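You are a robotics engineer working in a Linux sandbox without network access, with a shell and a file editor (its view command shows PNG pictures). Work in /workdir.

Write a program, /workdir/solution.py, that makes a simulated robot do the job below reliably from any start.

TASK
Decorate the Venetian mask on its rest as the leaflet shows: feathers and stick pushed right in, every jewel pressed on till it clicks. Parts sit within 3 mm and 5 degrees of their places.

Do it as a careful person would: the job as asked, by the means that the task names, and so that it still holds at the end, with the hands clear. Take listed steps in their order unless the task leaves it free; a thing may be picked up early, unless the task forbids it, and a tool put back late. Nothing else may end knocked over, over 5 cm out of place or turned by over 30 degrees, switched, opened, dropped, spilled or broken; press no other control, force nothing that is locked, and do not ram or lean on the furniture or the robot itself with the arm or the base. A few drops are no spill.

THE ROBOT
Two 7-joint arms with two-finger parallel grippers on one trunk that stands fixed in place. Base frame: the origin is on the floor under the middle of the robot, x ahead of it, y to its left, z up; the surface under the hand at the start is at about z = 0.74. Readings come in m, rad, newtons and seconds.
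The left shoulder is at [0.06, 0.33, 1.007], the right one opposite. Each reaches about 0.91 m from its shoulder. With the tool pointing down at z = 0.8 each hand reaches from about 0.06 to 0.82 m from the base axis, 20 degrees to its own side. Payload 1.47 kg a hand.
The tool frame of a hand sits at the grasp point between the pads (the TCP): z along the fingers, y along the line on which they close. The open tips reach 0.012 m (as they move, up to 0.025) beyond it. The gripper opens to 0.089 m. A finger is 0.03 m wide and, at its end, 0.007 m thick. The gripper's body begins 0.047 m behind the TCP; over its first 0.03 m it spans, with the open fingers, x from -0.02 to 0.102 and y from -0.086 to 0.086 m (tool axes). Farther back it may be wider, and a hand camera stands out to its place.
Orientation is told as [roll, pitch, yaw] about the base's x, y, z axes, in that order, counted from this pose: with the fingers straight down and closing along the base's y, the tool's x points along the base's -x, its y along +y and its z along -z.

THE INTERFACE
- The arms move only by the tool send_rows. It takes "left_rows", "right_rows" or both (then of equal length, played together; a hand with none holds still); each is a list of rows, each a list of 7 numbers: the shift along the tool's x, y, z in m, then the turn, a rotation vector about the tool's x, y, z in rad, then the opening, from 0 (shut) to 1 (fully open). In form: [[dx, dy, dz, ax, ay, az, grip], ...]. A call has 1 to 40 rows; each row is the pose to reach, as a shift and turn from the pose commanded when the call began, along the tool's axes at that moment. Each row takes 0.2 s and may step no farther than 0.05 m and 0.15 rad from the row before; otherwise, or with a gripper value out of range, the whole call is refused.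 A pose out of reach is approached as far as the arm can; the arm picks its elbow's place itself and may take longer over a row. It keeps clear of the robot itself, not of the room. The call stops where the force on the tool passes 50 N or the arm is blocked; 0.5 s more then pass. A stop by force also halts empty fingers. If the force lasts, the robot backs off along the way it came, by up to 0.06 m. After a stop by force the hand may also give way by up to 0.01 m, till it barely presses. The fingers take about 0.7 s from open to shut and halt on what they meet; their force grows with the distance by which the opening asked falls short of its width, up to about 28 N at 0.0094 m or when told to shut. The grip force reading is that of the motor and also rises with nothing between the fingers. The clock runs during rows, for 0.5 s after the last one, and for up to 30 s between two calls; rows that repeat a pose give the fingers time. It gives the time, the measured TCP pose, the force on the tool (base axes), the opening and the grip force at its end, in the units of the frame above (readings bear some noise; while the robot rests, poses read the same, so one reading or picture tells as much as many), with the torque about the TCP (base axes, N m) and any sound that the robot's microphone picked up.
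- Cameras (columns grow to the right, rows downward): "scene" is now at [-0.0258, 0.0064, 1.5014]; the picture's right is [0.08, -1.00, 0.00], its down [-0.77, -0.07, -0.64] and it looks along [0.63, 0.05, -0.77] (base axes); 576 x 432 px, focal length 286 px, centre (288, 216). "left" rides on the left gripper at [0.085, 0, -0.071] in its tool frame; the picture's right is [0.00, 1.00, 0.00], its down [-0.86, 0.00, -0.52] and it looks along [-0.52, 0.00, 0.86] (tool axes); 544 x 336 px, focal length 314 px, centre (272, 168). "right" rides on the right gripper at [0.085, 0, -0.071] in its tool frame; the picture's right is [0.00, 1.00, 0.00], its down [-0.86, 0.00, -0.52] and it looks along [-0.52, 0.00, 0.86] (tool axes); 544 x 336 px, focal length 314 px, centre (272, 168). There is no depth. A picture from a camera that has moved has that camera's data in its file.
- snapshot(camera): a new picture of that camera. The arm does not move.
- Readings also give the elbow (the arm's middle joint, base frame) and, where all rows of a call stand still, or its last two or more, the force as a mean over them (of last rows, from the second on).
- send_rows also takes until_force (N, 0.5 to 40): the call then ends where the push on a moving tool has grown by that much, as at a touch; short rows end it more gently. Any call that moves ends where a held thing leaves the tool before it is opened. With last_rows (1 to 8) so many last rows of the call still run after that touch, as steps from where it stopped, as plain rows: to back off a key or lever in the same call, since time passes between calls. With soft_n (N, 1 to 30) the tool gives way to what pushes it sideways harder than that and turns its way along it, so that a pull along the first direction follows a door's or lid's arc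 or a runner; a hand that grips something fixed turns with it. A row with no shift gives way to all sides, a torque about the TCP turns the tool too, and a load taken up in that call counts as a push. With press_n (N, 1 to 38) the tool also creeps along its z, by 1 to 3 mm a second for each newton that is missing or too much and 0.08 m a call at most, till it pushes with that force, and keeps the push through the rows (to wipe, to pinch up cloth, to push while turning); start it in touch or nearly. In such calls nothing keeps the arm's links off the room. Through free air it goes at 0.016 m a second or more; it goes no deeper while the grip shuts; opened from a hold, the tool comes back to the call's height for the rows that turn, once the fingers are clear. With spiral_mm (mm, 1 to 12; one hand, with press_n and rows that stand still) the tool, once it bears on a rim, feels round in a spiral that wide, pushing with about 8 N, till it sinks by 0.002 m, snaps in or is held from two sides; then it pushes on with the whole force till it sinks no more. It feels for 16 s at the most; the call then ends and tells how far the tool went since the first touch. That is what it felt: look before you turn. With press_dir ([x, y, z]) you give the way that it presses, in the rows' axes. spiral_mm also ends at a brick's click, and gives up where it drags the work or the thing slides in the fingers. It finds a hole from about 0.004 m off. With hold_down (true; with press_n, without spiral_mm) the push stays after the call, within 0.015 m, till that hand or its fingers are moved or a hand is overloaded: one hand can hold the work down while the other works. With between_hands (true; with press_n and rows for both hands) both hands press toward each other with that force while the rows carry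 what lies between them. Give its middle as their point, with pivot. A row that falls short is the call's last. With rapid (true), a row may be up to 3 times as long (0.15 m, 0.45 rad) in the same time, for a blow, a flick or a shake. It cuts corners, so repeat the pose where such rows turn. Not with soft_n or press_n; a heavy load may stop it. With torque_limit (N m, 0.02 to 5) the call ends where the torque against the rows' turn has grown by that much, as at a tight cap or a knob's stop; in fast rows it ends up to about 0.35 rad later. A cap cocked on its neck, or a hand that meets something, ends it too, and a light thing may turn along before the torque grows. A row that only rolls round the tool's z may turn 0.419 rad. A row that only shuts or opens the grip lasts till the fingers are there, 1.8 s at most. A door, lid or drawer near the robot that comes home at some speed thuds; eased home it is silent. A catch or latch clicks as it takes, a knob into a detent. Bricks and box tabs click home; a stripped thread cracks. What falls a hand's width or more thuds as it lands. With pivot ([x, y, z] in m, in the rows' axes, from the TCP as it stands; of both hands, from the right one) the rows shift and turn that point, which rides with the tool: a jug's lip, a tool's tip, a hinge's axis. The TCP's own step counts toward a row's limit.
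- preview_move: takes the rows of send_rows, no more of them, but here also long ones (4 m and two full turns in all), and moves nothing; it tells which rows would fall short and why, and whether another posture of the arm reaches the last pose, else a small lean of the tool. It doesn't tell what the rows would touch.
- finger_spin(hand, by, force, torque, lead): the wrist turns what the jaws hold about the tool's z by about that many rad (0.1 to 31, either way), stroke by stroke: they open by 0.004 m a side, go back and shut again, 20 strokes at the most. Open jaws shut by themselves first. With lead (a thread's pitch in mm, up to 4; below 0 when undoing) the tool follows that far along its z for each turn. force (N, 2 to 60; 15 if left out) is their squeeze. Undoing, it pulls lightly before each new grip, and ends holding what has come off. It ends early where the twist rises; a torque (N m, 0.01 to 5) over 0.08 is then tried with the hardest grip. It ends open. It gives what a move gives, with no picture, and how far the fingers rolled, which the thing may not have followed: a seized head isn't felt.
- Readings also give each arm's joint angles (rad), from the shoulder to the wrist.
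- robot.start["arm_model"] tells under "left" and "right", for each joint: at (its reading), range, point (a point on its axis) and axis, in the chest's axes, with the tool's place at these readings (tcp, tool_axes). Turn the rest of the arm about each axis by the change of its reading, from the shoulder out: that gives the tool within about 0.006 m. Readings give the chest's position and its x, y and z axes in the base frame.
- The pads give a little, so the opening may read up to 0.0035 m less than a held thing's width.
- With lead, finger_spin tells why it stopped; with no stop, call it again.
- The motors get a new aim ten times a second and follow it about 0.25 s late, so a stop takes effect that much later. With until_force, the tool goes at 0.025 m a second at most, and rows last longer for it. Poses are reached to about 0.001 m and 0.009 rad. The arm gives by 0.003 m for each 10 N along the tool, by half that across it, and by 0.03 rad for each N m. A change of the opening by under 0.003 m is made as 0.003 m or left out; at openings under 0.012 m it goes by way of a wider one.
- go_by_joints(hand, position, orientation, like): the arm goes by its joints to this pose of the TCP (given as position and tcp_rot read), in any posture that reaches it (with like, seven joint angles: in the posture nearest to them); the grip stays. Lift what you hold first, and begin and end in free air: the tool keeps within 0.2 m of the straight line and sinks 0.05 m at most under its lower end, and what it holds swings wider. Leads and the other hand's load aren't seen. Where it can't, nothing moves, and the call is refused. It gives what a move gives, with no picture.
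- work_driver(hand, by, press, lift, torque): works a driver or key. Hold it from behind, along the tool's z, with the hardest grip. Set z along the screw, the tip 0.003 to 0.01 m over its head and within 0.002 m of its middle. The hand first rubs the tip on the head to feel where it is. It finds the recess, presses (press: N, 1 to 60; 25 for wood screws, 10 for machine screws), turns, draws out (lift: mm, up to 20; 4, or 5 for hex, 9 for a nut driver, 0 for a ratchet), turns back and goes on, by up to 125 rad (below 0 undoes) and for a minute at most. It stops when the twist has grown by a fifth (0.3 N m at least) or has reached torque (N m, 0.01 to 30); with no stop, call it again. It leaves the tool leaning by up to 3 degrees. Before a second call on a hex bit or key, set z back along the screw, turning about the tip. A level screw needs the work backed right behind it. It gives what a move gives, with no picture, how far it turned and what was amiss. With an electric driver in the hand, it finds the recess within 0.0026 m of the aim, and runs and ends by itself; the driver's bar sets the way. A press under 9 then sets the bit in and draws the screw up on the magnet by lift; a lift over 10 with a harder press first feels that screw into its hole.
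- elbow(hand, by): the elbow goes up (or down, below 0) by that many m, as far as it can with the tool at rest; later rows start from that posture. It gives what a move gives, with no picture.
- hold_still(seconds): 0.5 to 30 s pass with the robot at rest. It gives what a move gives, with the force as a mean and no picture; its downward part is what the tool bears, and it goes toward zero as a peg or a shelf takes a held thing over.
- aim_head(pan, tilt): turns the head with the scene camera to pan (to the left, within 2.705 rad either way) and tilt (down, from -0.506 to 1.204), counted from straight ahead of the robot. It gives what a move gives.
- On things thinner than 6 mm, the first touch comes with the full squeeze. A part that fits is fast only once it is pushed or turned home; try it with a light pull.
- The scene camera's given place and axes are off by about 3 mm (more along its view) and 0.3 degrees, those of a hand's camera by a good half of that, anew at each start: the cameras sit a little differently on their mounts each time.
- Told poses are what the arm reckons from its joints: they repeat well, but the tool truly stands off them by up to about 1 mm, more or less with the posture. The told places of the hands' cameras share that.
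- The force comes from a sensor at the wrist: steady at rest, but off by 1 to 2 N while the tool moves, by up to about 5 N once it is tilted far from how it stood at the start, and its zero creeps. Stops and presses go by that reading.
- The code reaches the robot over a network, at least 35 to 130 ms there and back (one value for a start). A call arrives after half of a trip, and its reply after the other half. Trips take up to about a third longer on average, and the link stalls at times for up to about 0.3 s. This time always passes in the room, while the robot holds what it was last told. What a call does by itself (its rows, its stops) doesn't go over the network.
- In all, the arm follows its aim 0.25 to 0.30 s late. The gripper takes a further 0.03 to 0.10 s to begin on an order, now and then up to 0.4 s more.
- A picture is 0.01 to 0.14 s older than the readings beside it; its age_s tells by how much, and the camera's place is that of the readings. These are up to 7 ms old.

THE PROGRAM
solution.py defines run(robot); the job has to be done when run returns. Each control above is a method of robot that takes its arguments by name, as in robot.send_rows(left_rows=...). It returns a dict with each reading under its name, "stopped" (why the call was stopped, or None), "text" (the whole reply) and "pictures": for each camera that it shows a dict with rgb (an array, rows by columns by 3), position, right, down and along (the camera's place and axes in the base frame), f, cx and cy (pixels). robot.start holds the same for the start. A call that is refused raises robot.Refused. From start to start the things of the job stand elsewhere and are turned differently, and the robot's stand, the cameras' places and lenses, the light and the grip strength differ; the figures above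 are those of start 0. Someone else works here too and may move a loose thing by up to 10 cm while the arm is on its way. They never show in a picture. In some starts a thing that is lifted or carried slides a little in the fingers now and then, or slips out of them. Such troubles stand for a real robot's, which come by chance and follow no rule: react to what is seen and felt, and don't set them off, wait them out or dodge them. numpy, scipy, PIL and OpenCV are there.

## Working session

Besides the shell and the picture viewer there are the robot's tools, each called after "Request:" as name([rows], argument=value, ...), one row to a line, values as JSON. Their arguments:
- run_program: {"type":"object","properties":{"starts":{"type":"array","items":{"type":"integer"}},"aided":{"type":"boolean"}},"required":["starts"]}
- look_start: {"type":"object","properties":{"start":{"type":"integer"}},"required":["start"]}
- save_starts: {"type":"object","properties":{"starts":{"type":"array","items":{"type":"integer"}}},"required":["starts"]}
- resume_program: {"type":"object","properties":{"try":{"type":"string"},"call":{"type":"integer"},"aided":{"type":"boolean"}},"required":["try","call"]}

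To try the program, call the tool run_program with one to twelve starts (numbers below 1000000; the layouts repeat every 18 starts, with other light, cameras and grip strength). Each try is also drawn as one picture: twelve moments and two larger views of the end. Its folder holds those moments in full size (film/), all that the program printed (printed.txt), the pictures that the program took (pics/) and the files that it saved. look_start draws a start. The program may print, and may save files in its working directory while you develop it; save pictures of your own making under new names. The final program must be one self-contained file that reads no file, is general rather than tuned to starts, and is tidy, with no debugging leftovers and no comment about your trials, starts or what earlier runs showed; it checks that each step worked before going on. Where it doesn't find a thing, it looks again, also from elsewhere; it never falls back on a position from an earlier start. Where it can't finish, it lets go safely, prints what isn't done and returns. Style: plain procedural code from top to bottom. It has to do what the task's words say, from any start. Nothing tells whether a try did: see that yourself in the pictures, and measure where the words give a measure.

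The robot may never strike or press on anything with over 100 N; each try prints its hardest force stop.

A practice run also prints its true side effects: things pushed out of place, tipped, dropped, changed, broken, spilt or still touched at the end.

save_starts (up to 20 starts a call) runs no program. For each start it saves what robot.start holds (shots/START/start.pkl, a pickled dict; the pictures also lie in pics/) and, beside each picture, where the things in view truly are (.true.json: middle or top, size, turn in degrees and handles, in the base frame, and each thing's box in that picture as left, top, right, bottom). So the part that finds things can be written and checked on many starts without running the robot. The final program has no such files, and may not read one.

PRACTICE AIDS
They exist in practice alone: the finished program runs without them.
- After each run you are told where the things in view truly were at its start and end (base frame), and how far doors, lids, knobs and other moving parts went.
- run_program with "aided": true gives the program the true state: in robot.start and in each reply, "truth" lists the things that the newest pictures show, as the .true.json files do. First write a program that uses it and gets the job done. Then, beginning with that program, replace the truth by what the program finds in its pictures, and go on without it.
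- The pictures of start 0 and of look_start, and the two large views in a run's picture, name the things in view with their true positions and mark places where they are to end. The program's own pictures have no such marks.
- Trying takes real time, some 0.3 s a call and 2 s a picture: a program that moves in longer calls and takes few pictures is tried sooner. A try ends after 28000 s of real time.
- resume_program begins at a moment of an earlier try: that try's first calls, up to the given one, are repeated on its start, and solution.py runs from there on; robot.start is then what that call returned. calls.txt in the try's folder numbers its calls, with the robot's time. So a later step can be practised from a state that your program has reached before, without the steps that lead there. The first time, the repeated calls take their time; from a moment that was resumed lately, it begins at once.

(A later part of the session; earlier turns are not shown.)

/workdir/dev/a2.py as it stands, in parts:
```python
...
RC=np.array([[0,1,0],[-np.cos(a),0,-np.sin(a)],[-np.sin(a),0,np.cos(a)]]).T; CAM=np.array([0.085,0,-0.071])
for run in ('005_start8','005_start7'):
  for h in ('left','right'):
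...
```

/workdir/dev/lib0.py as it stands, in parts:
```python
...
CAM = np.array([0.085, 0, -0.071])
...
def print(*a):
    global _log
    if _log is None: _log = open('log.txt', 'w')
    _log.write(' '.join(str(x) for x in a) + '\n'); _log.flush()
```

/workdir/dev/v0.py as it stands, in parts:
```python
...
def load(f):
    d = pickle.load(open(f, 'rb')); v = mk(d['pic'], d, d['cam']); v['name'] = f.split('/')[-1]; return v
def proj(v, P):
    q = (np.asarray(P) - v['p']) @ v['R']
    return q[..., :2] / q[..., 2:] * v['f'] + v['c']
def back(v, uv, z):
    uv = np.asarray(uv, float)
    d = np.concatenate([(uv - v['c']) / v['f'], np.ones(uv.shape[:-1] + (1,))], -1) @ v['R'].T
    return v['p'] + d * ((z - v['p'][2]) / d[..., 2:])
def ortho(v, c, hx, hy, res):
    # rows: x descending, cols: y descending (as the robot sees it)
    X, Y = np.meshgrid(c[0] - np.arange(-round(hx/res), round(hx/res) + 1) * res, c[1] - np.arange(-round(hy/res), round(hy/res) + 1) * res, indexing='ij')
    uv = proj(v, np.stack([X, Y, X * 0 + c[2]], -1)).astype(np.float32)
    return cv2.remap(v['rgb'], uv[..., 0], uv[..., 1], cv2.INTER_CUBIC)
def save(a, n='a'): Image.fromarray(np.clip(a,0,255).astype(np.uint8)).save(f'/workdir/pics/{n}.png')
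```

```bash
cd /workdir; cat runs/006*/log.txt
```

```text
still
   500.6 500.5 500.5 500.6 500.6
   199.8 199.8 199.8 199.8 199.8
   899.8 899.8 899.8 899.8 899.8
   0.0 0.0 0.0 0.0 0.0
   1.0 1.0 1.0 1.0 1.0
   601.0 601.0 601.0 601.0 601.0
x+
   500.6 500.6 500.5 500.6 501.6 501.6 501.5 501.6 501.6 502.7 502.7 502.7 502.7 503.6 503.6 503.6
   199.8 199.8 199.8 199.8 199.9 199.9 199.9 199.9 199.9 199.9 199.9 199.9 199.9 199.9 199.9 199.9
   899.8 899.8 899.8 899.8 899.9 899.9 899.9 899.9 899.9 899.7 899.7 899.7 899.7 900.0 900.0 900.0
   0.0 0.0 0.0 0.0 0.0 0.0 0.0 0.0 0.0 0.0 0.0 0.0 0.0 0.0 0.0 0.0
   1.0 1.0 1.0 1.0 1.0 1.0 1.0 1.0 1.0 1.0 1.0 1.0 1.0 1.0 1.0 1.0
   601.0 601.0 601.0 601.0 601.0 601.0 601.0 601.0 601.0 601.0 601.0 601.0 601.0 601.0 601.0 601.0
x-
   503.6 503.6 503.6 502.5 502.6 502.6 502.6 501.5 501.6 501.6 501.6 501.6 500.5 500.6 500.6 500.6
   199.9 199.9 199.9 199.7 199.8 199.8 199.8 199.7 199.8 199.8 199.8 199.8 199.7 199.8 199.8 199.8
   900.0 900.0 900.0 899.9 899.9 899.9 899.9 899.7 899.7 899.7 899.7 899.7 899.9 899.9 899.9 899.9
   0.0 0.0 0.0 0.0 0.0 0.0 0.0 0.0 0.0 0.0 0.0 0.0 0.0 0.0 0.0 0.0
   1.0 1.0 1.0 1.0 1.0 1.0 1.0 1.0 1.0 1.0 1.0 1.0 1.0 1.0 1.0 1.0
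   601.0 601.0 601.0 601.0 601.0 601.0 601.0 601.0 601.0 601.0 601.0 601.0 601.0 601.0 601.0 601.0
xy
   500.6 500.5 500.5 500.5 500.8 500.8 500.8 501.7 501.6 501.6 501.5 501.5 501.5 501.6 501.6 502.9
   199.8 200.8 200.7 200.7 202.0 201.9 201.9 202.7 202.6 202.6 203.8 203.7 203.7 204.7 204.6 204.6
   899.9 899.6 899.6 899.6 899.6 899.6 899.6 899.9 899.9 899.8 899.8 899.8 899.9 899.7 899.7 899.7
   0.0 0.0 0.0 0.0 0.0 0.0 0.0 0.0 0.0 0.0 0.0 0.0 0.0 0.0 0.0 0.0
   1.0 1.0 1.0 1.0 1.0 1.0 1.0 1.0 1.0 1.0 1.0 1.0 1.0 1.0 1.0 1.0
   601.0 601.0 601.0 601.0 601.0 601.0 601.0 601.0 601.0 601.0 601.0 601.0 601.0 601.0 601.0 601.0
x1.3
   503.6 504.7 505.8 507.2 508.8 510.1 511.0 512.4 514.3 515.5
   204.6 204.7 205.8 205.8 205.6 205.4 205.3 205.5 205.6 205.6
   899.8 899.7 899.8 899.9 899.6 899.7 899.7 899.8 899.7 899.6
   0.0 0.0 0.0 0.0 0.0 0.0 0.0 0.0 0.0 0.0
   1.0 1.0 1.0 1.0 1.0 1.0 1.0 1.0 1.0 1.0
   601.0 601.0 601.0 601.0 601.0 601.0 601.0 601.0 601.0 601.0
z3 x.2
   515.1 516.0 516.0 516.0 516.5 517.0 516.9 516.7 517.5 517.4 517.4 518.3
   205.4 205.5 205.3 205.6 205.5 205.6 205.5 205.5 205.5 205.7 205.4 205.3
   903.0 906.0 909.1 911.7 915.2 918.0 920.6 923.7 926.8 930.1 933.0 935.8
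   0.0 0.0 0.0 0.0 0.0 0.0 0.0 0.0 0.0 0.0 0.0 0.0
   1.0 1.0 1.0 1.0 1.0 1.0 1.0 1.0 1.0 1.0 1.0 1.0
   601.0 601.0 601.0 601.0 601.0 601.0 601.0 601.0 601.0 601.0 601.0 601.0
yaw
   518.3 518.3 518.3 518.3 518.3 518.3 518.3 518.3 518.3 518.3 518.3 518.3 518.3 518.3
   205.3 205.3 205.3 205.3 205.3 205.3 205.3 205.2 205.2 205.2 205.2 205.2 205.2 205.2
   935.8 935.8 935.8 935.8 935.8 935.8 935.8 935.8 935.8 935.8 935.8 935.8 935.8 935.8
   0.0 0.0 0.0 0.0 0.0 0.0 0.0 0.0 0.0 0.0 0.0 0.0 0.0 0.0
   1.0 1.0 2.0 2.0 2.0 2.0 2.0 2.0 2.0 2.0 2.0 2.0 2.0 2.0
   601.0 601.0 609.0 609.0 609.0 609.0 609.0 618.0 618.0 618.0 618.0 627.0 627.0 627.0
pitch
   518.3 518.3 518.3 518.2 518.1 518.1 518.1 518.3 518.2 518.2 518.2 518.2 518.0 518.0
   205.2 205.2 205.2 206.6 206.4 206.4 206.4 206.5 206.4 206.4 206.4 206.4 206.3 206.3
   935.8 935.8 935.8 935.8 935.9 935.9 935.9 935.9 935.9 935.8 935.9 935.8 935.9 935.9
   0.0 0.0 0.0 5.0 5.0 5.0 5.0 11.0 11.0 11.0 11.0 11.0 16.0 16.0
   2.0 2.0 2.0 9.0 9.0 9.0 9.0 15.0 15.0 15.0 15.0 15.0 23.0 23.0
   627.0 627.0 627.0 626.0 626.0 626.0 626.0 627.0 627.0 627.0 627.0 627.0 627.0 627.0
pitch11
   518.2 518.1 518.3 518.0 518.4 518.2 518.0 518.2
   206.3 206.2 206.2 206.1 205.8 205.9 205.8 205.8
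   935.9 936.0 935.9 936.0 936.2 936.0 936.1 936.2
   21.0 28.0 33.0 40.0 45.0 54.0 61.0 66.0
   30.0 41.0 47.0 57.0 65.0 73.0 84.0 91.0
   627.0 627.0 627.0 627.0 626.0 627.0 628.0 628.0
yaw+z
   518.1 518.0 517.9 518.0 517.8 517.8 517.5 517.5 517.5 517.8 517.6 517.4
   205.8 205.8 205.9 205.8 205.8 205.7 206.0 206.0 206.1 205.9 205.9 205.8
   938.9 941.9 945.3 948.1 951.3 954.2 957.3 960.2 963.3 966.3 969.5 972.4
   66.0 67.0 67.0 67.0 67.0 67.0 66.0 66.0 66.0 66.0 67.0 67.0
   91.0 91.0 91.0 91.0 91.0 91.0 91.0 91.0 91.0 91.0 91.0 92.0
   628.0 637.0 637.0 637.0 637.0 637.0 646.0 646.0 646.0 646.0 655.0 655.0
{'stopped': None, 'text': 'left hand would fall short: row 1, 2 (row 1: the arm is stretched; short by 0.038 m and 0.0 rad; no clear posture reaches the last pose from here)', 'left hand would fall short': 'row 1, 2 (row 1: the arm is stretched; short by 0.038 m and 0.0 rad; no clear posture reaches the last pose from here)', 'pictures': {}}
{'stopped': None, 'text': 'left hand would fall short: row 1 (row 1: joint 7 at its end (1 is at the shoulder); short by 0.0 m and 0.262 rad; another posture of the arm reaches the last pose)', 'left hand would fall short': 'row 1 (row 1: joint 7 at its end (1 is at the shoulder); short by 0.0 m and 0.262 rad; another posture of the arm reaches the last pose)', 'pictures': {}}
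{'stopped': None, 'text': 'every row is in reach', 'every row is in reach': '', 'pictures': {}}
None 0.2, 0.2]
right_moment: [0.02, -0.15, 0.01]
right_opening: 0.0888
right_grasp_force: 0.0
right_joint angles: [1.443, -0.407, -0.881, 2.133, -0.323, 1.292, -2.447]
right_elbow: [0.0889, -0.42, 1.289]
left joints allow a turn about the tool's z of: [0.698, -5.411]
chest position: [-0.0002, -0.0001, 1.0071]
chest axes: [[1.0, 0.0, 0.0], [0.0, 1.0, 0.0], [0.0, 0.0, 1.0]]
head pan, tilt: [-0.007, 0.97]
[0.7 0.2 1.1] [0.4836, 0.2038, 1.0278]
```

```bash
cd /workdir/dev; rm -f ../pics/a.png; cat >> v0.py <<'EOF'
np.set_printoptions(precision=2,suppress=True,linewidth=170)
_a=0.5434
RC=np.array([[0,1,0],[-np.cos(_a),0,-np.sin(_a)],[-np.sin(_a),0,np.cos(_a)]]).T; CAM=np.array([0.085,0,-0.071])
def resample(C, step, closed=True):
    if closed: C=np.vstack([C,C[:1]])
    s=np.r_[0,np.cumsum(np.linalg.norm(np.diff(C,axis=0),axis=1))]
    t=np.linspace(0,s[-1],int(s[-1]/step),endpoint=False)
    return np.stack([np.interp(t,s,C[:,k]) for k in range(C.shape[1])],1)
def edges(v, img, P, T, L):
    """offset (px) along the image normal to the strongest falling edge; T = tangents, outside to the right of travel seen from above"""
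    u=proj(v,P); t=proj(v,P+T*1e-4)-u; t/=np.linalg.norm(t,axis=1,keepdims=True)
    N=np.cross(T,[0,0,1.]); n=np.stack([t[:,1],-t[:,0]],1); n*=np.sign(((proj(v,P+N*1e-4)-u)*n).sum(1))[:,None]
    s=np.arange(-L-1,L+1.01,0.25)
    q=u[:,None]+n[:,None]*s[None,:,None]
    pr=sum(ndi.map_coordinates(img,[q[...,1]+k*t[:,None,1],q[...,0]+k*t[:,None,0]],order=3,mode='nearest') for k in (-1,0,1))/3
    g=-ndi.gaussian_filter1d(pr,2.4,axis=1,order=1)*4
    k=g[:,4:-4].argmax(1)+4; i=np.arange(len(u)); a,b,c=g[i,k-1],g[i,k],g[i,k+1]
    off=s[k]+0.25*np.clip((a-c)/(2*(a-2*b+c)-1e-9),-1,1)
    ok=(u[:,0]>4)&(u[:,0]<539)&(u[:,1]>4)&(u[:,1]<331)&(b>=a)&(b>=c)
    ok&=~((u[:,1]>208)&(np.abs(u[:,0]-272)>105))
    return u+n*off[:,None], n, b*ok
EOF
cat > a3.py <<'EOF'
from v0 import *
v=load('../runs/003_start0/s008_left_top.pkl'); M=np.array([.477,.13,.777]); res=.0002
o=ortho(v,M,.09,.145,res)
w=cv2.GaussianBlur(o[...,2].astype(np.float32),(0,0),1.5)>88
cs,hi=cv2.findContours(w.astype(np.uint8),cv2.RETR_CCOMP,cv2.CHAIN_APPROX_NONE)
cs=sorted(cs,key=cv2.contourArea)[::-1][:3]
loops=[]
for k,c in enumerate(cs):
    c=c[:,0].astype(float); C=np.stack([.09-c[:,1]*res,.145-c[:,0]*res],1); C=ndi.gaussian_filter1d(C,3,axis=0,mode='wrap')
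    area=np.sum(C[:,0]*np.roll(C[:,1],-1)-C[:,1]*np.roll(C[:,0],-1))
    if (area>0)!=(k==0): C=C[::-1]
    loops.append(resample(C,.0015))
P=np.vstack(loops); T=np.vstack([np.roll(l,-1,0)-np.roll(l,1,0) for l in loops]); T/=np.linalg.norm(T,axis=1,keepdims=True)
P=np.c_[P,np.zeros(len(P))]; T=np.c_[T,np.zeros(len(P))]; N=np.cross(T,[0,0,1.])
V=[]
for run,M in (('005_start8',[.527,.03,.777]),('005_start7',[.577,.03,.777])):
    for f in sorted(glob.glob(f'../runs/{run}/*cal.pkl')+glob.glob(f'../runs/{run}/*tiny.pkl')):
        v=load(f); v['M']=np.array(M); v['p']=v['p']-M; v['run']=run; v['img']=v['rgb'][...,2].astype(float); V.append(v)
def mv(v,x): return dict(v,p=v['p']+x[:3],R=Rot.from_rotvec(x[3:6]).as_matrix()@v['R'])
for it,L in enumerate((10,5,3,2,2,2)):
    D=[]
    for v in V:
        e,n,s=edges(v,v['img'],P,T,L); ok=s>0.25*np.percentile(s,90)
        r=least_squares(lambda x:((proj(mv(v,x),P[ok])-e[ok])*n[ok]).sum(1),np.zeros(6),loss='cauchy',f_scale=L/8,x_scale=1e-3)
        v.update(mv(v,r.x)); v['mad']=np.median(np.abs(r.fun)); v['obs']=(ok,e,n)
        d=((back(v,e,0)-P)*N).sum(1); d[~ok]=np.nan
        if v['run'][-1]=='8': D.append(d)
    if 1<it<5: P=P+N*np.nan_to_num(np.nanmedian(D,0))[:,None]
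    print(np.array([v['mad'] for v in V]).mean())
pickle.dump((V,P,T,[len(l) for l in loops]),open('mask0.pkl','wb'))
EOF
cat > a4.py <<'EOF'
from v0 import *
V,P,T,ln=pickle.load(open('mask0.pkl','rb'))
CAL={}
for run in ('005_start8','005_start7'):
  for h in ('left','right'):
    W=[v for v in V if v['run']==run and v['cam']==h]; W=W[:11]+W[-1:]
    def res(x):
        out=[]
        Rm=Rot.from_rotvec(x[9:12]).as_matrix()
        for v in W:
            Rc=Rm@v['R']; pc=Rm@v['p']+v['M']+x[6:9]
            Rt=Rc@(Rot.from_rotvec(x[3:6]).as_matrix()@RC).T; pt=pc-Rt@(CAM+x[:3])
            # error as seen at the mask
            q=v['tp']+v['tR']@Rt.T@(v['M']-pt)-v['M']
            out.append([*q*1e3,*Rot.from_matrix(Rt@v['tR'].T).as_rotvec()*1e2])
        return np.array(out)
    r=least_squares(lambda x:res(x).ravel(),np.zeros(12),x_scale=1e-3)
    print(run,h,r.x*1e3); print((res(r.x)*[1,1,1,10,10,10]).T); print(np.array([v['mad'] for v in W]))
    CAL[run,h]=r.x
pickle.dump(CAL,open('cal0.pkl','wb'))
EOF
python3 a3.py 2>&1 | grep -v -i warn; python3 a4.py
```

```text
0.17737663766021686
0.1379049491953545
0.13081830810709275
0.07802125177126851
0.07529005010651078
0.07438266675260842
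005_start8 left [ 0.07  1.08  2.45  0.72  5.43  3.99 -0.21 -0.25 -0.37 -0.91 -2.58 -6.17]
[[-0.21 -0.29 -0.08  0.28 -0.05  0.09 -0.1  -0.19 -0.29  0.14  0.21  0.51]
 [ 0.   -0.15 -0.03  0.06  0.24 -0.09  0.21 -0.14  0.15 -0.16 -0.14  0.04]
 [ 0.39  0.26  0.54  0.29  0.38 -0.3   0.06  0.43 -0.14 -0.63 -0.59 -0.71]
 [ 0.02  0.06  2.22 -0.46 -1.7  -0.37 -0.58  0.17 -0.19 -0.14 -0.39  1.34]
 [ 2.28  1.23  1.53 -1.49 -0.32  4.99 -3.3  -2.88  2.22 -2.06 -1.18 -1.03]
 [ 1.11  0.51 -0.63  0.01  0.66 -0.11 -0.58  0.16  0.04 -0.5  -0.38 -0.29]]
[0.12 0.08 0.11 0.11 0.1  0.07 0.1  0.09 0.07 0.05 0.04 0.05]
005_start8 right [-0.97 -0.07  3.44  0.87 -3.59  2.04 -0.85  0.31 -0.   -0.64 -1.03 -5.5 ]
[[-0.45 -0.11  0.14  0.02  0.09 -0.24 -0.02 -0.21 -0.13  0.4   0.39  0.11]
 [-0.15  0.08  0.27 -0.13 -0.44 -0.26  0.37 -0.03  0.19  0.04  0.15 -0.1 ]
 [-0.    0.07 -0.01 -0.03  0.24 -0.28  0.46  0.16  0.29 -0.39 -0.32 -0.2 ]
 [ 0.36  0.91 -0.26  1.2  -0.08 -0.75 -0.59  1.6   0.36 -0.25  0.03 -2.54]
 [ 2.48  0.55  0.7  -1.04  1.2   1.12 -1.87 -0.38  4.51 -3.35 -3.55 -0.37]
 [ 0.65  1.55 -0.96  0.33  0.8   0.12 -0.43  0.13 -0.27  0.05  0.15 -2.13]]
[0.09 0.08 0.07 0.08 0.06 0.07 0.06 0.07 0.07 0.06 0.07 0.05]
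005_start7 left [ 1.28  0.72 -0.99  0.89  1.95 -0.91 -0.31 -0.1  -0.69 -1.14 -1.16 -4.22]
[[-0.29 -0.4  -0.21  0.14  0.01 -0.1  -0.13 -0.03 -0.04  0.43  0.27  0.36]
 [ 0.02 -0.27 -0.11  0.01  0.14  0.13  0.41 -0.03 -0.29 -0.01 -0.14  0.15]
 [-0.05 -0.    0.16  0.1   0.02 -0.11 -0.09  0.18  0.66 -0.44 -0.4  -0.04]
 [-0.01 -0.01  1.45  0.39 -0.09 -0.22 -0.79 -0.4   1.64 -0.81 -0.47 -0.67]
 [ 2.9   1.78 -0.22 -3.03 -0.31  4.97 -3.16 -2.35  1.01  0.48  0.41 -2.49]
 [ 1.04  0.21 -1.07 -0.93  0.82  0.8  -2.11  0.63 -2.14  1.33  0.39  1.04]]
[0.13 0.09 0.11 0.14 0.11 0.09 0.11 0.11 0.11 0.05 0.06 0.07]
005_start7 right [ 0.48 -1.1   0.5   0.19  0.14  0.68 -0.36 -0.27 -0.59 -0.83 -3.24 -3.89]
[[-0.01  0.08  0.12  0.13 -0.15 -0.06  0.13 -0.07 -0.06 -0.08  0.05 -0.09]
 [-0.16 -0.1   0.19  0.24  0.09 -0.01 -0.04 -0.27 -0.18  0.09  0.07  0.08]
 [ 0.13 -0.16  0.08  0.19  0.11 -0.06  0.    0.2   0.08 -0.23 -0.1  -0.24]
 [-0.15 -0.24  0.04  0.26  0.53  0.22 -0.01 -0.63  0.3   0.65 -2.08  1.1 ]
 [ 0.83 -0.72  0.68 -1.66 -0.12  1.68  0.44 -0.45 -0.81 -0.02 -0.26  0.43]
 [ 1.21  1.05 -0.08  0.31  0.68 -0.47 -0.59 -0.97  0.44 -0.24 -0.5  -0.87]]
[0.1  0.09 0.08 0.08 0.07 0.08 0.07 0.08 0.06 0.06 0.07 0.09]
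```

```bash
cd /workdir/dev; cat > a5.py <<'EOF'
from v0 import *
import scipy.sparse as sp
from scipy.sparse.linalg import spsolve
V,P,T,ln=pickle.load(open('mask0.pkl','rb')); N=np.cross(T,[0,0,1.])
groups=[(r,h) for r in ('005_start8','005_start7') for h in ('left','right')]
W=[]
for g in groups:
    w=[v for v in V if (v['run'],v['cam'])==g]; W+=w[:10]+w[-1:]
def camera(v,g,d):
    Rt=Rot.from_rotvec(d[3:]).as_matrix()@v['tR']
    Rc=Rt@Rot.from_rotvec(g[3:6]).as_matrix()@RC; pc=v['tp']+d[:3]+Rt@(CAM+g[:3])
    Rm=Rot.from_rotvec(g[9:12]).as_matrix()
    return Rm.T@Rc, Rm.T@(pc-v['M']-g[6:9])
def res(v,g,d,PP):
    ok,e,n=v['obs']; R,p=camera(v,g,d); q=(PP[ok]-p)@R; q=q[:,:2]/q[:,2:]
    q=q*(1+g[15]*(q**2).sum(1,keepdims=True))
    return ((q*v['f']*(1+g[12])+v['c']+g[13:15]*1e3-e[ok])*n[ok]).sum(1)+g[16]*1e3
for name,free in (('none',[]),('f',[12]),('fk',[12,15]),('fck',[12,13,14,15])):
    G=np.zeros((4,17)); D=np.zeros((len(W),6)); m=np.zeros(len(P))
    sg=np.array([5e-3]*3+[2e-2]*3+[1e-3]*3+[3e-3,3e-3,1e-2]+[1e-9]*4+[2e-4]); sg[free]=0.05
    for it in range(6):
        nx=G.size+D.size+len(m); H=np.zeros((nx,nx)); b=np.zeros(nx); tot=[]
        for i,v in enumerate(W):
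            k=groups.index((v['run'],v['cam'])); PP=P+N*m[:,None]; r=res(v,G[k],D[i],PP); tot.append(r)
            J=np.zeros((len(r),nx))
            for j in range(17): J[:,k*17+j]=(res(v,G[k]+np.eye(17)[j]*1e-6,D[i],PP)-r)/1e-6
            for j in range(6): J[:,G.size+i*6+j]=(res(v,G[k],D[i]+np.eye(6)[j]*1e-6,PP)-r)/1e-6
            J[np.arange(len(r)),G.size+D.size+np.where(v['obs'][0])[0]]=(res(v,G[k],D[i],PP+N*1e-6)-r)/1e-6
            w=1/(1+(r/[30,2,.5,.2,.2,.2][it])**2)/0.3**2
            H+=J.T@(J*w[:,None]); b+=J.T@(w*r)
        pr=1/np.r_[np.tile(sg,4),np.tile([3e-4]*3+[1e-3]*3,len(W)),np.full(len(m),2e-3)]**2
        x=np.r_[G.ravel(),D.ravel(),m]; x=x-np.linalg.solve(H+np.diag(pr),b+pr*x)
        G=x[:G.size].reshape(G.shape); D=x[G.size:G.size+D.size].reshape(D.shape); m=x[-len(m):]
    print(name,'mad',np.median(np.abs(np.concatenate(tot))),'D std',D.std(0)*1e3,'width',np.ptp((P+N*m[:,None])[:,1])); print(G*1e3)
print(np.sqrt(np.diag(np.linalg.inv(H+np.diag(pr))))[:17]*1e3)
print((D[:11]*1e3).T)
pickle.dump((W,groups,G,D,P+N*m[:,None],T,ln),open('mask1.pkl','wb'))
EOF
python3 a5.py
```

```text
none mad 0.0539713353164394 D std [0.15 0.14 0.22 0.43 0.46 0.66] width 0.25752555313395453
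[[ 0.65  1.    1.73  0.67  3.75  2.74 -0.35 -0.27 -0.28  0.19  0.16 -4.68 -0.    0.    0.   -0.    0.26]
 [-0.82 -0.21  2.83  0.67 -3.33  0.49 -0.93  0.25 -0.01  0.09  0.89 -3.74  0.   -0.   -0.    0.    0.09]
 [ 1.78  0.69 -1.73  0.91  0.78 -1.45 -0.44 -0.12 -0.68 -0.17  0.96 -3.52 -0.    0.    0.   -0.    0.29]
 [ 0.85 -1.15 -0.43  0.39 -0.41 -0.16 -0.35 -0.32 -0.24 -0.03 -1.29 -3.09  0.   -0.   -0.    0.    0.07]]
f mad 0.05359272811638133 D std [0.15 0.14 0.22 0.43 0.42 0.66] width 0.2575053676321645
[[ 0.53  1.    1.88  0.67  3.87  2.77 -0.34 -0.27 -0.26  0.12  0.24 -4.68 -1.09  0.    0.   -0.    0.26]
 [-0.64 -0.21  2.63  0.7  -3.55  0.47 -0.94  0.25 -0.03  0.01  1.08 -3.68  1.71 -0.   -0.    0.    0.09]
 [ 1.78  0.7  -1.73  0.92  0.75 -1.38 -0.44 -0.11 -0.67 -0.25  1.06 -3.57  0.02  0.    0.   -0.    0.29]
 [ 1.07 -1.12 -0.65  0.45 -0.62  0.01 -0.34 -0.31 -0.3  -0.07 -1.11 -3.24  1.96 -0.    0.    0.    0.07]]
fk mad 0.053750096061187594 D std [0.15 0.14 0.22 0.42 0.43 0.65] width 0.2574720612008078
[[ 0.57  1.    1.87  0.68  3.71  2.77 -0.34 -0.27 -0.26  0.2   0.34 -4.69 -0.79  0.    0.   -0.24  0.26]
 [-0.64 -0.21  2.55  0.69 -3.36  0.47 -0.93  0.25 -0.02  0.08  1.02 -3.7   1.83 -0.   -0.    1.    0.09]
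 [ 1.83  0.7  -1.75  0.93  0.59 -1.39 -0.44 -0.11 -0.67 -0.17  1.14 -3.58  0.37  0.    0.   -0.27  0.29]
 [ 1.04 -1.13 -0.72  0.43 -0.32 -0.04 -0.35 -0.31 -0.29  0.01 -1.19 -3.22  1.9  -0.    0.    1.33  0.07]]
fck mad 0.053729109401861985 D std [0.15 0.14 0.21 0.45 0.46 0.65] width 0.2573017332570232
[[ 0.75  1.01  1.38  0.64  1.49  2.85 -0.32 -0.27 -0.17  0.09  0.32 -4.79  2.11  0.02  0.84 -0.62  0.26]
 [-0.68 -0.24  2.65  0.75 -3.87  0.33 -0.91  0.25 -0.02  0.1   1.07 -3.52  2.17 -0.06  0.18  0.43  0.09]
 [ 2.09  0.76 -2.35  0.75 -2.42 -1.3  -0.42 -0.11 -0.61 -0.23  1.18 -3.75  4.03  0.15  1.1  -0.78  0.29]
 [ 1.1  -1.16 -0.84  0.61 -1.62 -0.05 -0.32 -0.31 -0.28  0.06 -1.11 -3.12  3.32 -0.11  0.45  0.74  0.07]]
[0.17 0.15 0.49 0.39 0.89 1.4  0.14 0.17 0.38 0.41 0.44 2.04 1.39 0.13 0.29 0.62 0.01]
[[ 0.11  0.18  0.16 -0.18  0.05 -0.13 -0.06  0.07  0.15 -0.   -0.33]
 [ 0.    0.12 -0.13 -0.01 -0.09  0.12 -0.14  0.01 -0.08  0.17  0.03]
 [-0.35 -0.12 -0.22 -0.13 -0.16  0.38  0.02 -0.26  0.16  0.43  0.26]
 [-0.04 -0.3   0.64 -0.21 -0.31  0.06 -0.5   0.46 -0.67  0.4   0.25]
 [ 0.35  0.01  0.44  0.14  0.08 -0.1  -0.51 -0.86  0.87 -0.63  0.2 ]
 [ 0.53  0.09 -0.13  0.2   0.56 -0.07 -0.07  0.16 -0.01 -0.61 -0.61]]
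```

```bash
cd /workdir/dev; rm -f ../pics/a.png; sed -i "s/for name,free in (('none',\[\]),.*/for name,free in (('none',[]),):/" a5.py; python3 a5.py >/dev/null; cat > c0.py <<'EOF'
from v0 import *
W,groups,G,D,PM,TM,ln=pickle.load(open('mask1.pkl','rb'))
YAW=Rot.from_rotvec([0,0,G[:,11].mean()]).as_matrix(); SH=np.array([G[:,6].mean(),G[:,7].mean(),0])
PM=PM@YAW.T+SH; TM=TM@YAW.T
MS={'005_start8':np.array([.527,.03,.777]),'005_start7':np.array([.577,.03,.777])}
def cal(v,run,d=np.zeros(6)):
    g=G[groups.index((run,v['cam']))]
    Rt=Rot.from_rotvec(d[3:]).as_matrix()@v['tR']
    Rc=Rt@Rot.from_rotvec(g[3:6]).as_matrix()@RC; pc=v['tp']+d[:3]+Rt@(CAM+g[:3])
    Rm=Rot.from_rotvec(g[9:12]).as_matrix()
    return dict(v,R=YAW@Rm.T@Rc,p=YAW@Rm.T@(pc-MS[run]-g[6:9])+SH,run=run)
MV=[cal(v,v['run'],d) for v,d in zip(W,D)]
PV=[cal(load(f),r) for r in MS for f in sorted(glob.glob(f'../runs/{r}/*part.pkl'))]
def grid(o,c,hx,hy,res,st=10):
    o=np.ascontiguousarray(np.clip(o,0,255).astype(np.uint8)); g=o.copy()
    for x in range(int(np.ceil((c[0]-hx)*1e3/st))*st,int((c[0]+hx)*1e3)+1,st):
        r=int(round((c[0]+hx-x/1e3)/res)); cv2.line(g,(0,r),(9999,r),(0,255,255),1); cv2.putText(o,str(x),(2,r-2),0,.35,(255,255,255))
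    for y in range(int(np.ceil((c[1]-hy)*1e3/st))*st,int((c[1]+hy)*1e3)+1,st):
        r=int(round((c[1]+hy-y/1e3)/res)); cv2.line(g,(r,0),(r,9999),(0,255,255),1); cv2.putText(o,str(y),(r+1,10),0,.35,(255,255,255))
    return (o*.8+g*.2)
EOF
cat > a6.py <<'EOF'
from c0 import *
o=np.median([ortho(v,[0,0,0],.09,.14,.0002) for v in MV[:22] if v['p'][2]>.12],0)
save(grid(o,[0,0],.09,.14,.0002)); pickle.dump(o,open('maskortho.pkl','wb'))
EOF
python3 a6.py
```

```text
(no output)
```

View /workdir/pics/a.png

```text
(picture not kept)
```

```bash
cd /workdir/dev; rm -f ../pics/a.png ../pics/b.png; cat > a7.py <<'EOF'
from c0 import *
from scipy.spatial import cKDTree
N=np.cross(TM,[0,0,1.])
def sym(x):
    R=Rot.from_rotvec([0,0,x[1]]).as_matrix(); P=PM@R.T-[0,x[0],0]; n=N@R.T; Q=P*[1,-1,1]
    i=cKDTree(P).query(Q)[1]; return ((Q-P[i])*n[i]).sum(1)*1e3
r=least_squares(sym,[0,0],loss='cauchy',f_scale=.05,x_scale=1e-3); print(r.x*1e3,np.median(abs(r.fun)))
pickle.dump(r.x,open('sym.pkl','wb'))
EOF
python3 a7.py; python3 - <<'EOF'
s=open('/workdir/dev/c0.py').read()
s=s.replace("PM=PM@YAW.T","_x=pickle.load(open('sym.pkl','rb')); _R=Rot.from_rotvec([0,0,_x[1]]).as_matrix(); YAW=_R@YAW; SH=_R@SH-[0,_x[0],0]\nPM=PM@YAW.T")
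open('/workdir/dev/c0.py','w').write(s)
EOF
cat > a8.py <<'EOF'
from c0 import *
def mv(v,x): return dict(v,p=v['p']+x[:3],R=Rot.from_rotvec(x[3:6]).as_matrix()@v['R'])
OV=[]
for f in sorted(glob.glob('../runs/004*/*obl.pkl')+glob.glob('../runs/004*/*sock.pkl')+glob.glob('../runs/004*/*cal.pkl')):
    v=load(f); v['p']=v['p']-[.477,.13,.777]
    for L in (6,4,2,2):
        e,n,s=edges(v,v['rgb'][...,2].astype(float),PM,TM,L); ok=s>0.25*np.percentile(s,90)
        r=least_squares(lambda x:((proj(mv(v,x),PM[ok])-e[ok])*n[ok]).sum(1)+x[6]*1e3,np.zeros(7),loss='cauchy',f_scale=L/8,x_scale=1e-3); v=mv(v,r.x)
    OV.append(v)
pickle.dump(OV,open('ov.pkl','wb'))
A=OV+MV[:22]
def gold(o): o=o.astype(float); return (o[...,0]-o[...,2])/(o.sum(-1)+10)
for p in [(46.7,0),(18.7,0),(36.6,38),(10.6,42),(22.6,90.5),(-38.1,97.5),(-52.1,81.5)]:
  for sg in ((1,-1) if p[1] else (1,)):
    c=np.array([p[0],p[1]*sg,2.5])/1e3; rows=[];rhs=[];ws=[];hs=[]
    for v in A:
        d=c-v['p']; el=np.arctan2(-d[2],np.hypot(*d[:2]))
        if el>1.15: continue
        side=np.array([-d[1],d[0],0])/np.hypot(*d[:2]); s=np.arange(-.0036,.00361,.0001)
        uv=proj(v,c+s[:,None]*side)
        if uv.min()<0 or uv[:,0].max()>543 or uv[:,1].max()>335: continue
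        pr=ndi.map_coordinates(v['rgb'][...,2].astype(float),uv.T[::-1],order=3); lo=np.median(pr[28:44]); a,b=pr[:5].mean(),pr[-5:].mean()
        if min(a,b)<95 or lo>60: continue
        l=np.clip((a-pr[:36])/(a-lo),0,1).sum()*.1+.05; rr=np.clip((b-pr[37:])/(b-lo),0,1).sum()*.1+.05
        rows.append(side[:2]); rhs.append((rr-l)/2); ws.append(l+rr)
        if el<0.75:
            z=np.arange(0,.02,.0001); pr=ndi.map_coordinates(v['rgb'][...,2].astype(float),proj(v,c+z[:,None]*[0,0,1]).T[::-1],order=3)
            hs.append(2.5+z[np.argmax(pr>(a+lo)/2)]*1e3-np.tan(el)*.9)
    x=least_squares(lambda x:np.array(rows)@x-rhs,[0,0],loss='cauchy',f_scale=.1).x if rows else 0
    print(c[:2]*1e3+x,len(rows),'dia',np.median(ws).round(2),'h',np.median(hs).round(1))
# sockets: top faces and mouths
ims=[];ims2=[]
for c,a in (((72.7,0),0),((57,49),35),((57,-49),-35),((-55.5,-102),-145)):
    c=np.array([*c,-4])/1e3; u=np.array([np.cos(np.radians(a)),np.sin(np.radians(a)),0]); w=np.array([-u[1],u[0],0])
    def im(v,e1,e2,c):
        s=np.arange(-160,161)*8e-5; uv=proj(v,c-s[:,None,None]*e1-s[None,:,None]*e2).astype(np.float32); return cv2.remap(v['rgb'],uv[...,0],uv[...,1],cv2.INTER_CUBIC)
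    ims.append(grid(np.mean([im(v,u,w,c) for v in A if v['p'][2]>.12 and 10<proj(v,c)[0]<530 and 10<proj(v,c)[1]<210],0)*1.4,[0,0],.0128,.0128,8e-5,2))
    v=max(A,key=lambda v:(v['p']-c)@u/np.linalg.norm(v['p']-c)**1.3)
    ims2.append(grid(im(v,np.array([0,0,1.]),w,c-[0,0,.008])*1.8,[-.012,0],.0128,.0128,8e-5,2))
save(np.vstack([np.hstack(ims),np.hstack(ims2)]))
EOF
python3 a8.py 2>&1 | grep -v -i -e warn -e '^  '
```

```text
[ 0.37 -0.4 ] 0.015438831261660794
[46.53  0.02] 24 dia 3.7 h 13.3
[18.71  0.03] 20 dia 3.67 h 13.3
[36.57 37.8 ] 25 dia 3.65 h 9.4
[ 36.59 -37.77] 27 dia 3.67 h 9.6
[10.74 41.76] 24 dia 3.64 h 9.3
[ 10.76 -41.75] 26 dia 3.65 h 9.4
[22.66 90.45] 29 dia 3.64 h 9.2
[ 22.68 -90.45] 32 dia 3.59 h 9.2
[-37.97  97.38] 29 dia 3.56 h 9.0
[-37.96 -97.41] 30 dia 3.57 h 9.4
[-51.9   81.51] 30 dia 3.6 h 4.7
[-51.87 -81.53] 31 dia 3.59 h 5.4
```

View /workdir/pics/a.png

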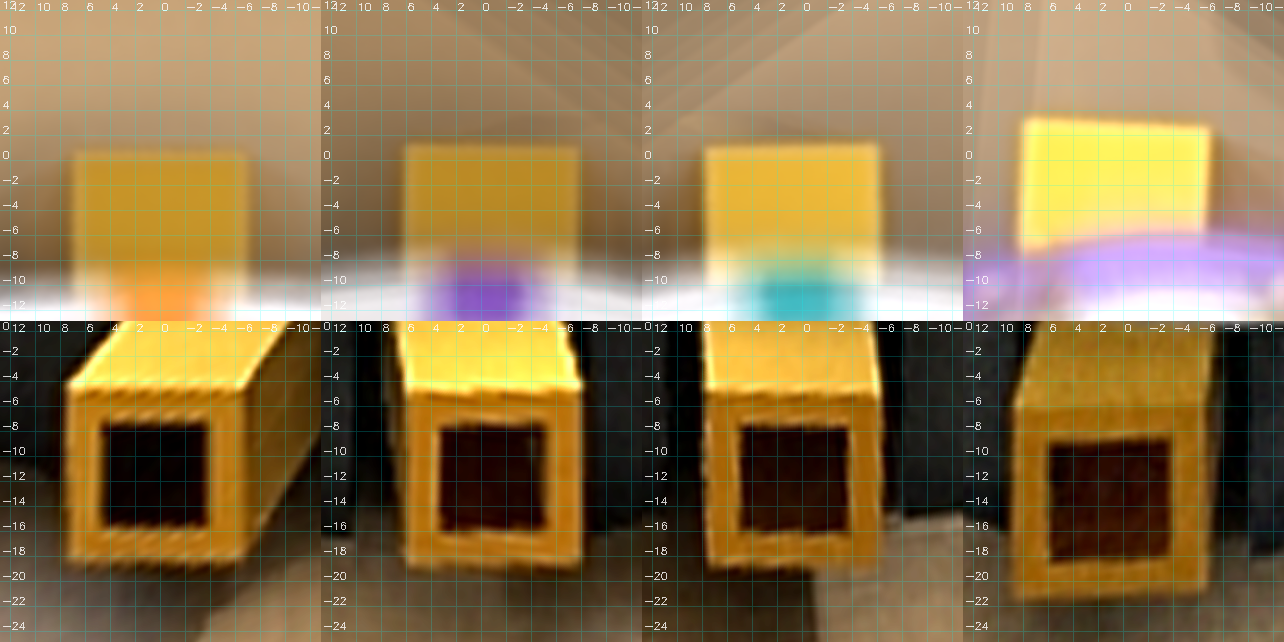

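```bash
cd /workdir/dev; rm -f ../pics/a.png; cat > a9.py <<'EOF'
# recalibrate with the model's scale fixed
from c0 import *
PM=PM*1.006
def camera(v,g,d):
    Rt=Rot.from_rotvec(d[3:]).as_matrix()@v['tR']
    Rc=Rt@Rot.from_rotvec(g[3:6]).as_matrix()@RC; pc=v['tp']+d[:3]+Rt@(CAM+g[:3]); Rm=Rot.from_rotvec(g[9:12]).as_matrix()
    return dict(v,R=Rm.T@Rc,p=Rm.T@(pc-MS[v['run']]-g[6:9]))
MV=[];PV2=[];GG={}
for gr in groups:
    w=[v for v in W if (v['run'],v['cam'])==gr]
    sg=np.r_[[5e-3]*3+[2e-2]*3+[1e-3]*3+[2e-3,2e-3,1e-2,2e-4],np.tile([2.5e-4]*3+[7e-4]*3,len(w))]
    def res(x):
        out=[x/sg]
        for i,v in enumerate(w):
            ok,e,n=v['obs']; r=((proj(camera(v,x,x[13+6*i:19+6*i]),PM[ok])-e[ok])*n[ok]).sum(1)+x[12]*1e3
            out.append(np.sign(r)*np.sqrt(np.log1p((r/.2)**2))*.2/.3)
        return np.concatenate(out)
    x0=np.zeros(len(sg)); x0[:6]=G[groups.index(gr),:6]
    x=least_squares(res,x0,x_scale=1e-3).x; print(gr,x[:13]*1e3,x[13:].reshape(-1,6).std(0)*1e3); GG[gr]=x[:13]
    MV+=[camera(v,x,x[13+6*i:19+6*i]) for i,v in enumerate(w)]
    PV2+=[camera(v,x,np.zeros(6)) for v in PV if (v['run'],v['cam'])==gr]
OV=[dict(v,p=v['p']*1.006) for v in pickle.load(open('ov.pkl','rb'))]
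pickle.dump((MV,PV2,OV,GG,PM,TM),open('cal2.pkl','wb'))
PV=[v for v in PV2 if v['run'][-1]=='8']; ims=[]
for k,o in enumerate(([.086,.33], [.089,.198], [-.033,.335], [-.011,.205],[-.049,-.335], [-.051,-.205], [.075,-.335], [-.144,-.311])):
    if k in (4,5): continue
    hx,hy=[(.063,.075),(.063,.035),(.045,.075),(.045,.035),0,0,(.018,.11),(.012,.11)][k]
    z=[-.014]*6+[-.008,-.012]
    ims.append(grid(np.median([ortho(v,[*o,z[k]],hx,hy,.0002) for v in PV[3*k:3*k+3]],0),[0,0],hx,hy,.0002))
save(np.vstack([np.hstack(ims[:2])[:,:1101],np.hstack(ims[2:4])[:,:1101],ims[4],ims[5]]))
EOF
python3 a9.py
```

```text
('005_start8', 'left') [ 1.06  1.03  0.62  0.67  3.77  3.    0.12  0.23 -0.21  0.18  0.21 -0.78  0.26] [0.12 0.1  0.19 0.29 0.39 0.36]
('005_start8', 'right') [-0.42 -0.21  1.75  0.63 -3.33  0.78 -0.45  0.72  0.04  0.06  0.8   0.11  0.09] [0.12 0.16 0.24 0.5  0.23 0.64]
('005_start7', 'left') [ 2.2   0.72 -2.76  0.94  0.73 -1.31  0.02  0.38 -0.7  -0.12  0.99  0.48  0.29] [0.11 0.11 0.26 0.31 0.26 0.89]
('005_start7', 'right') [ 1.34 -1.15 -1.4   0.35 -0.45 -0.15  0.18  0.15 -0.35 -0.05 -1.32  1.05  0.07] [0.08 0.15 0.12 0.33 0.41 0.44]
```

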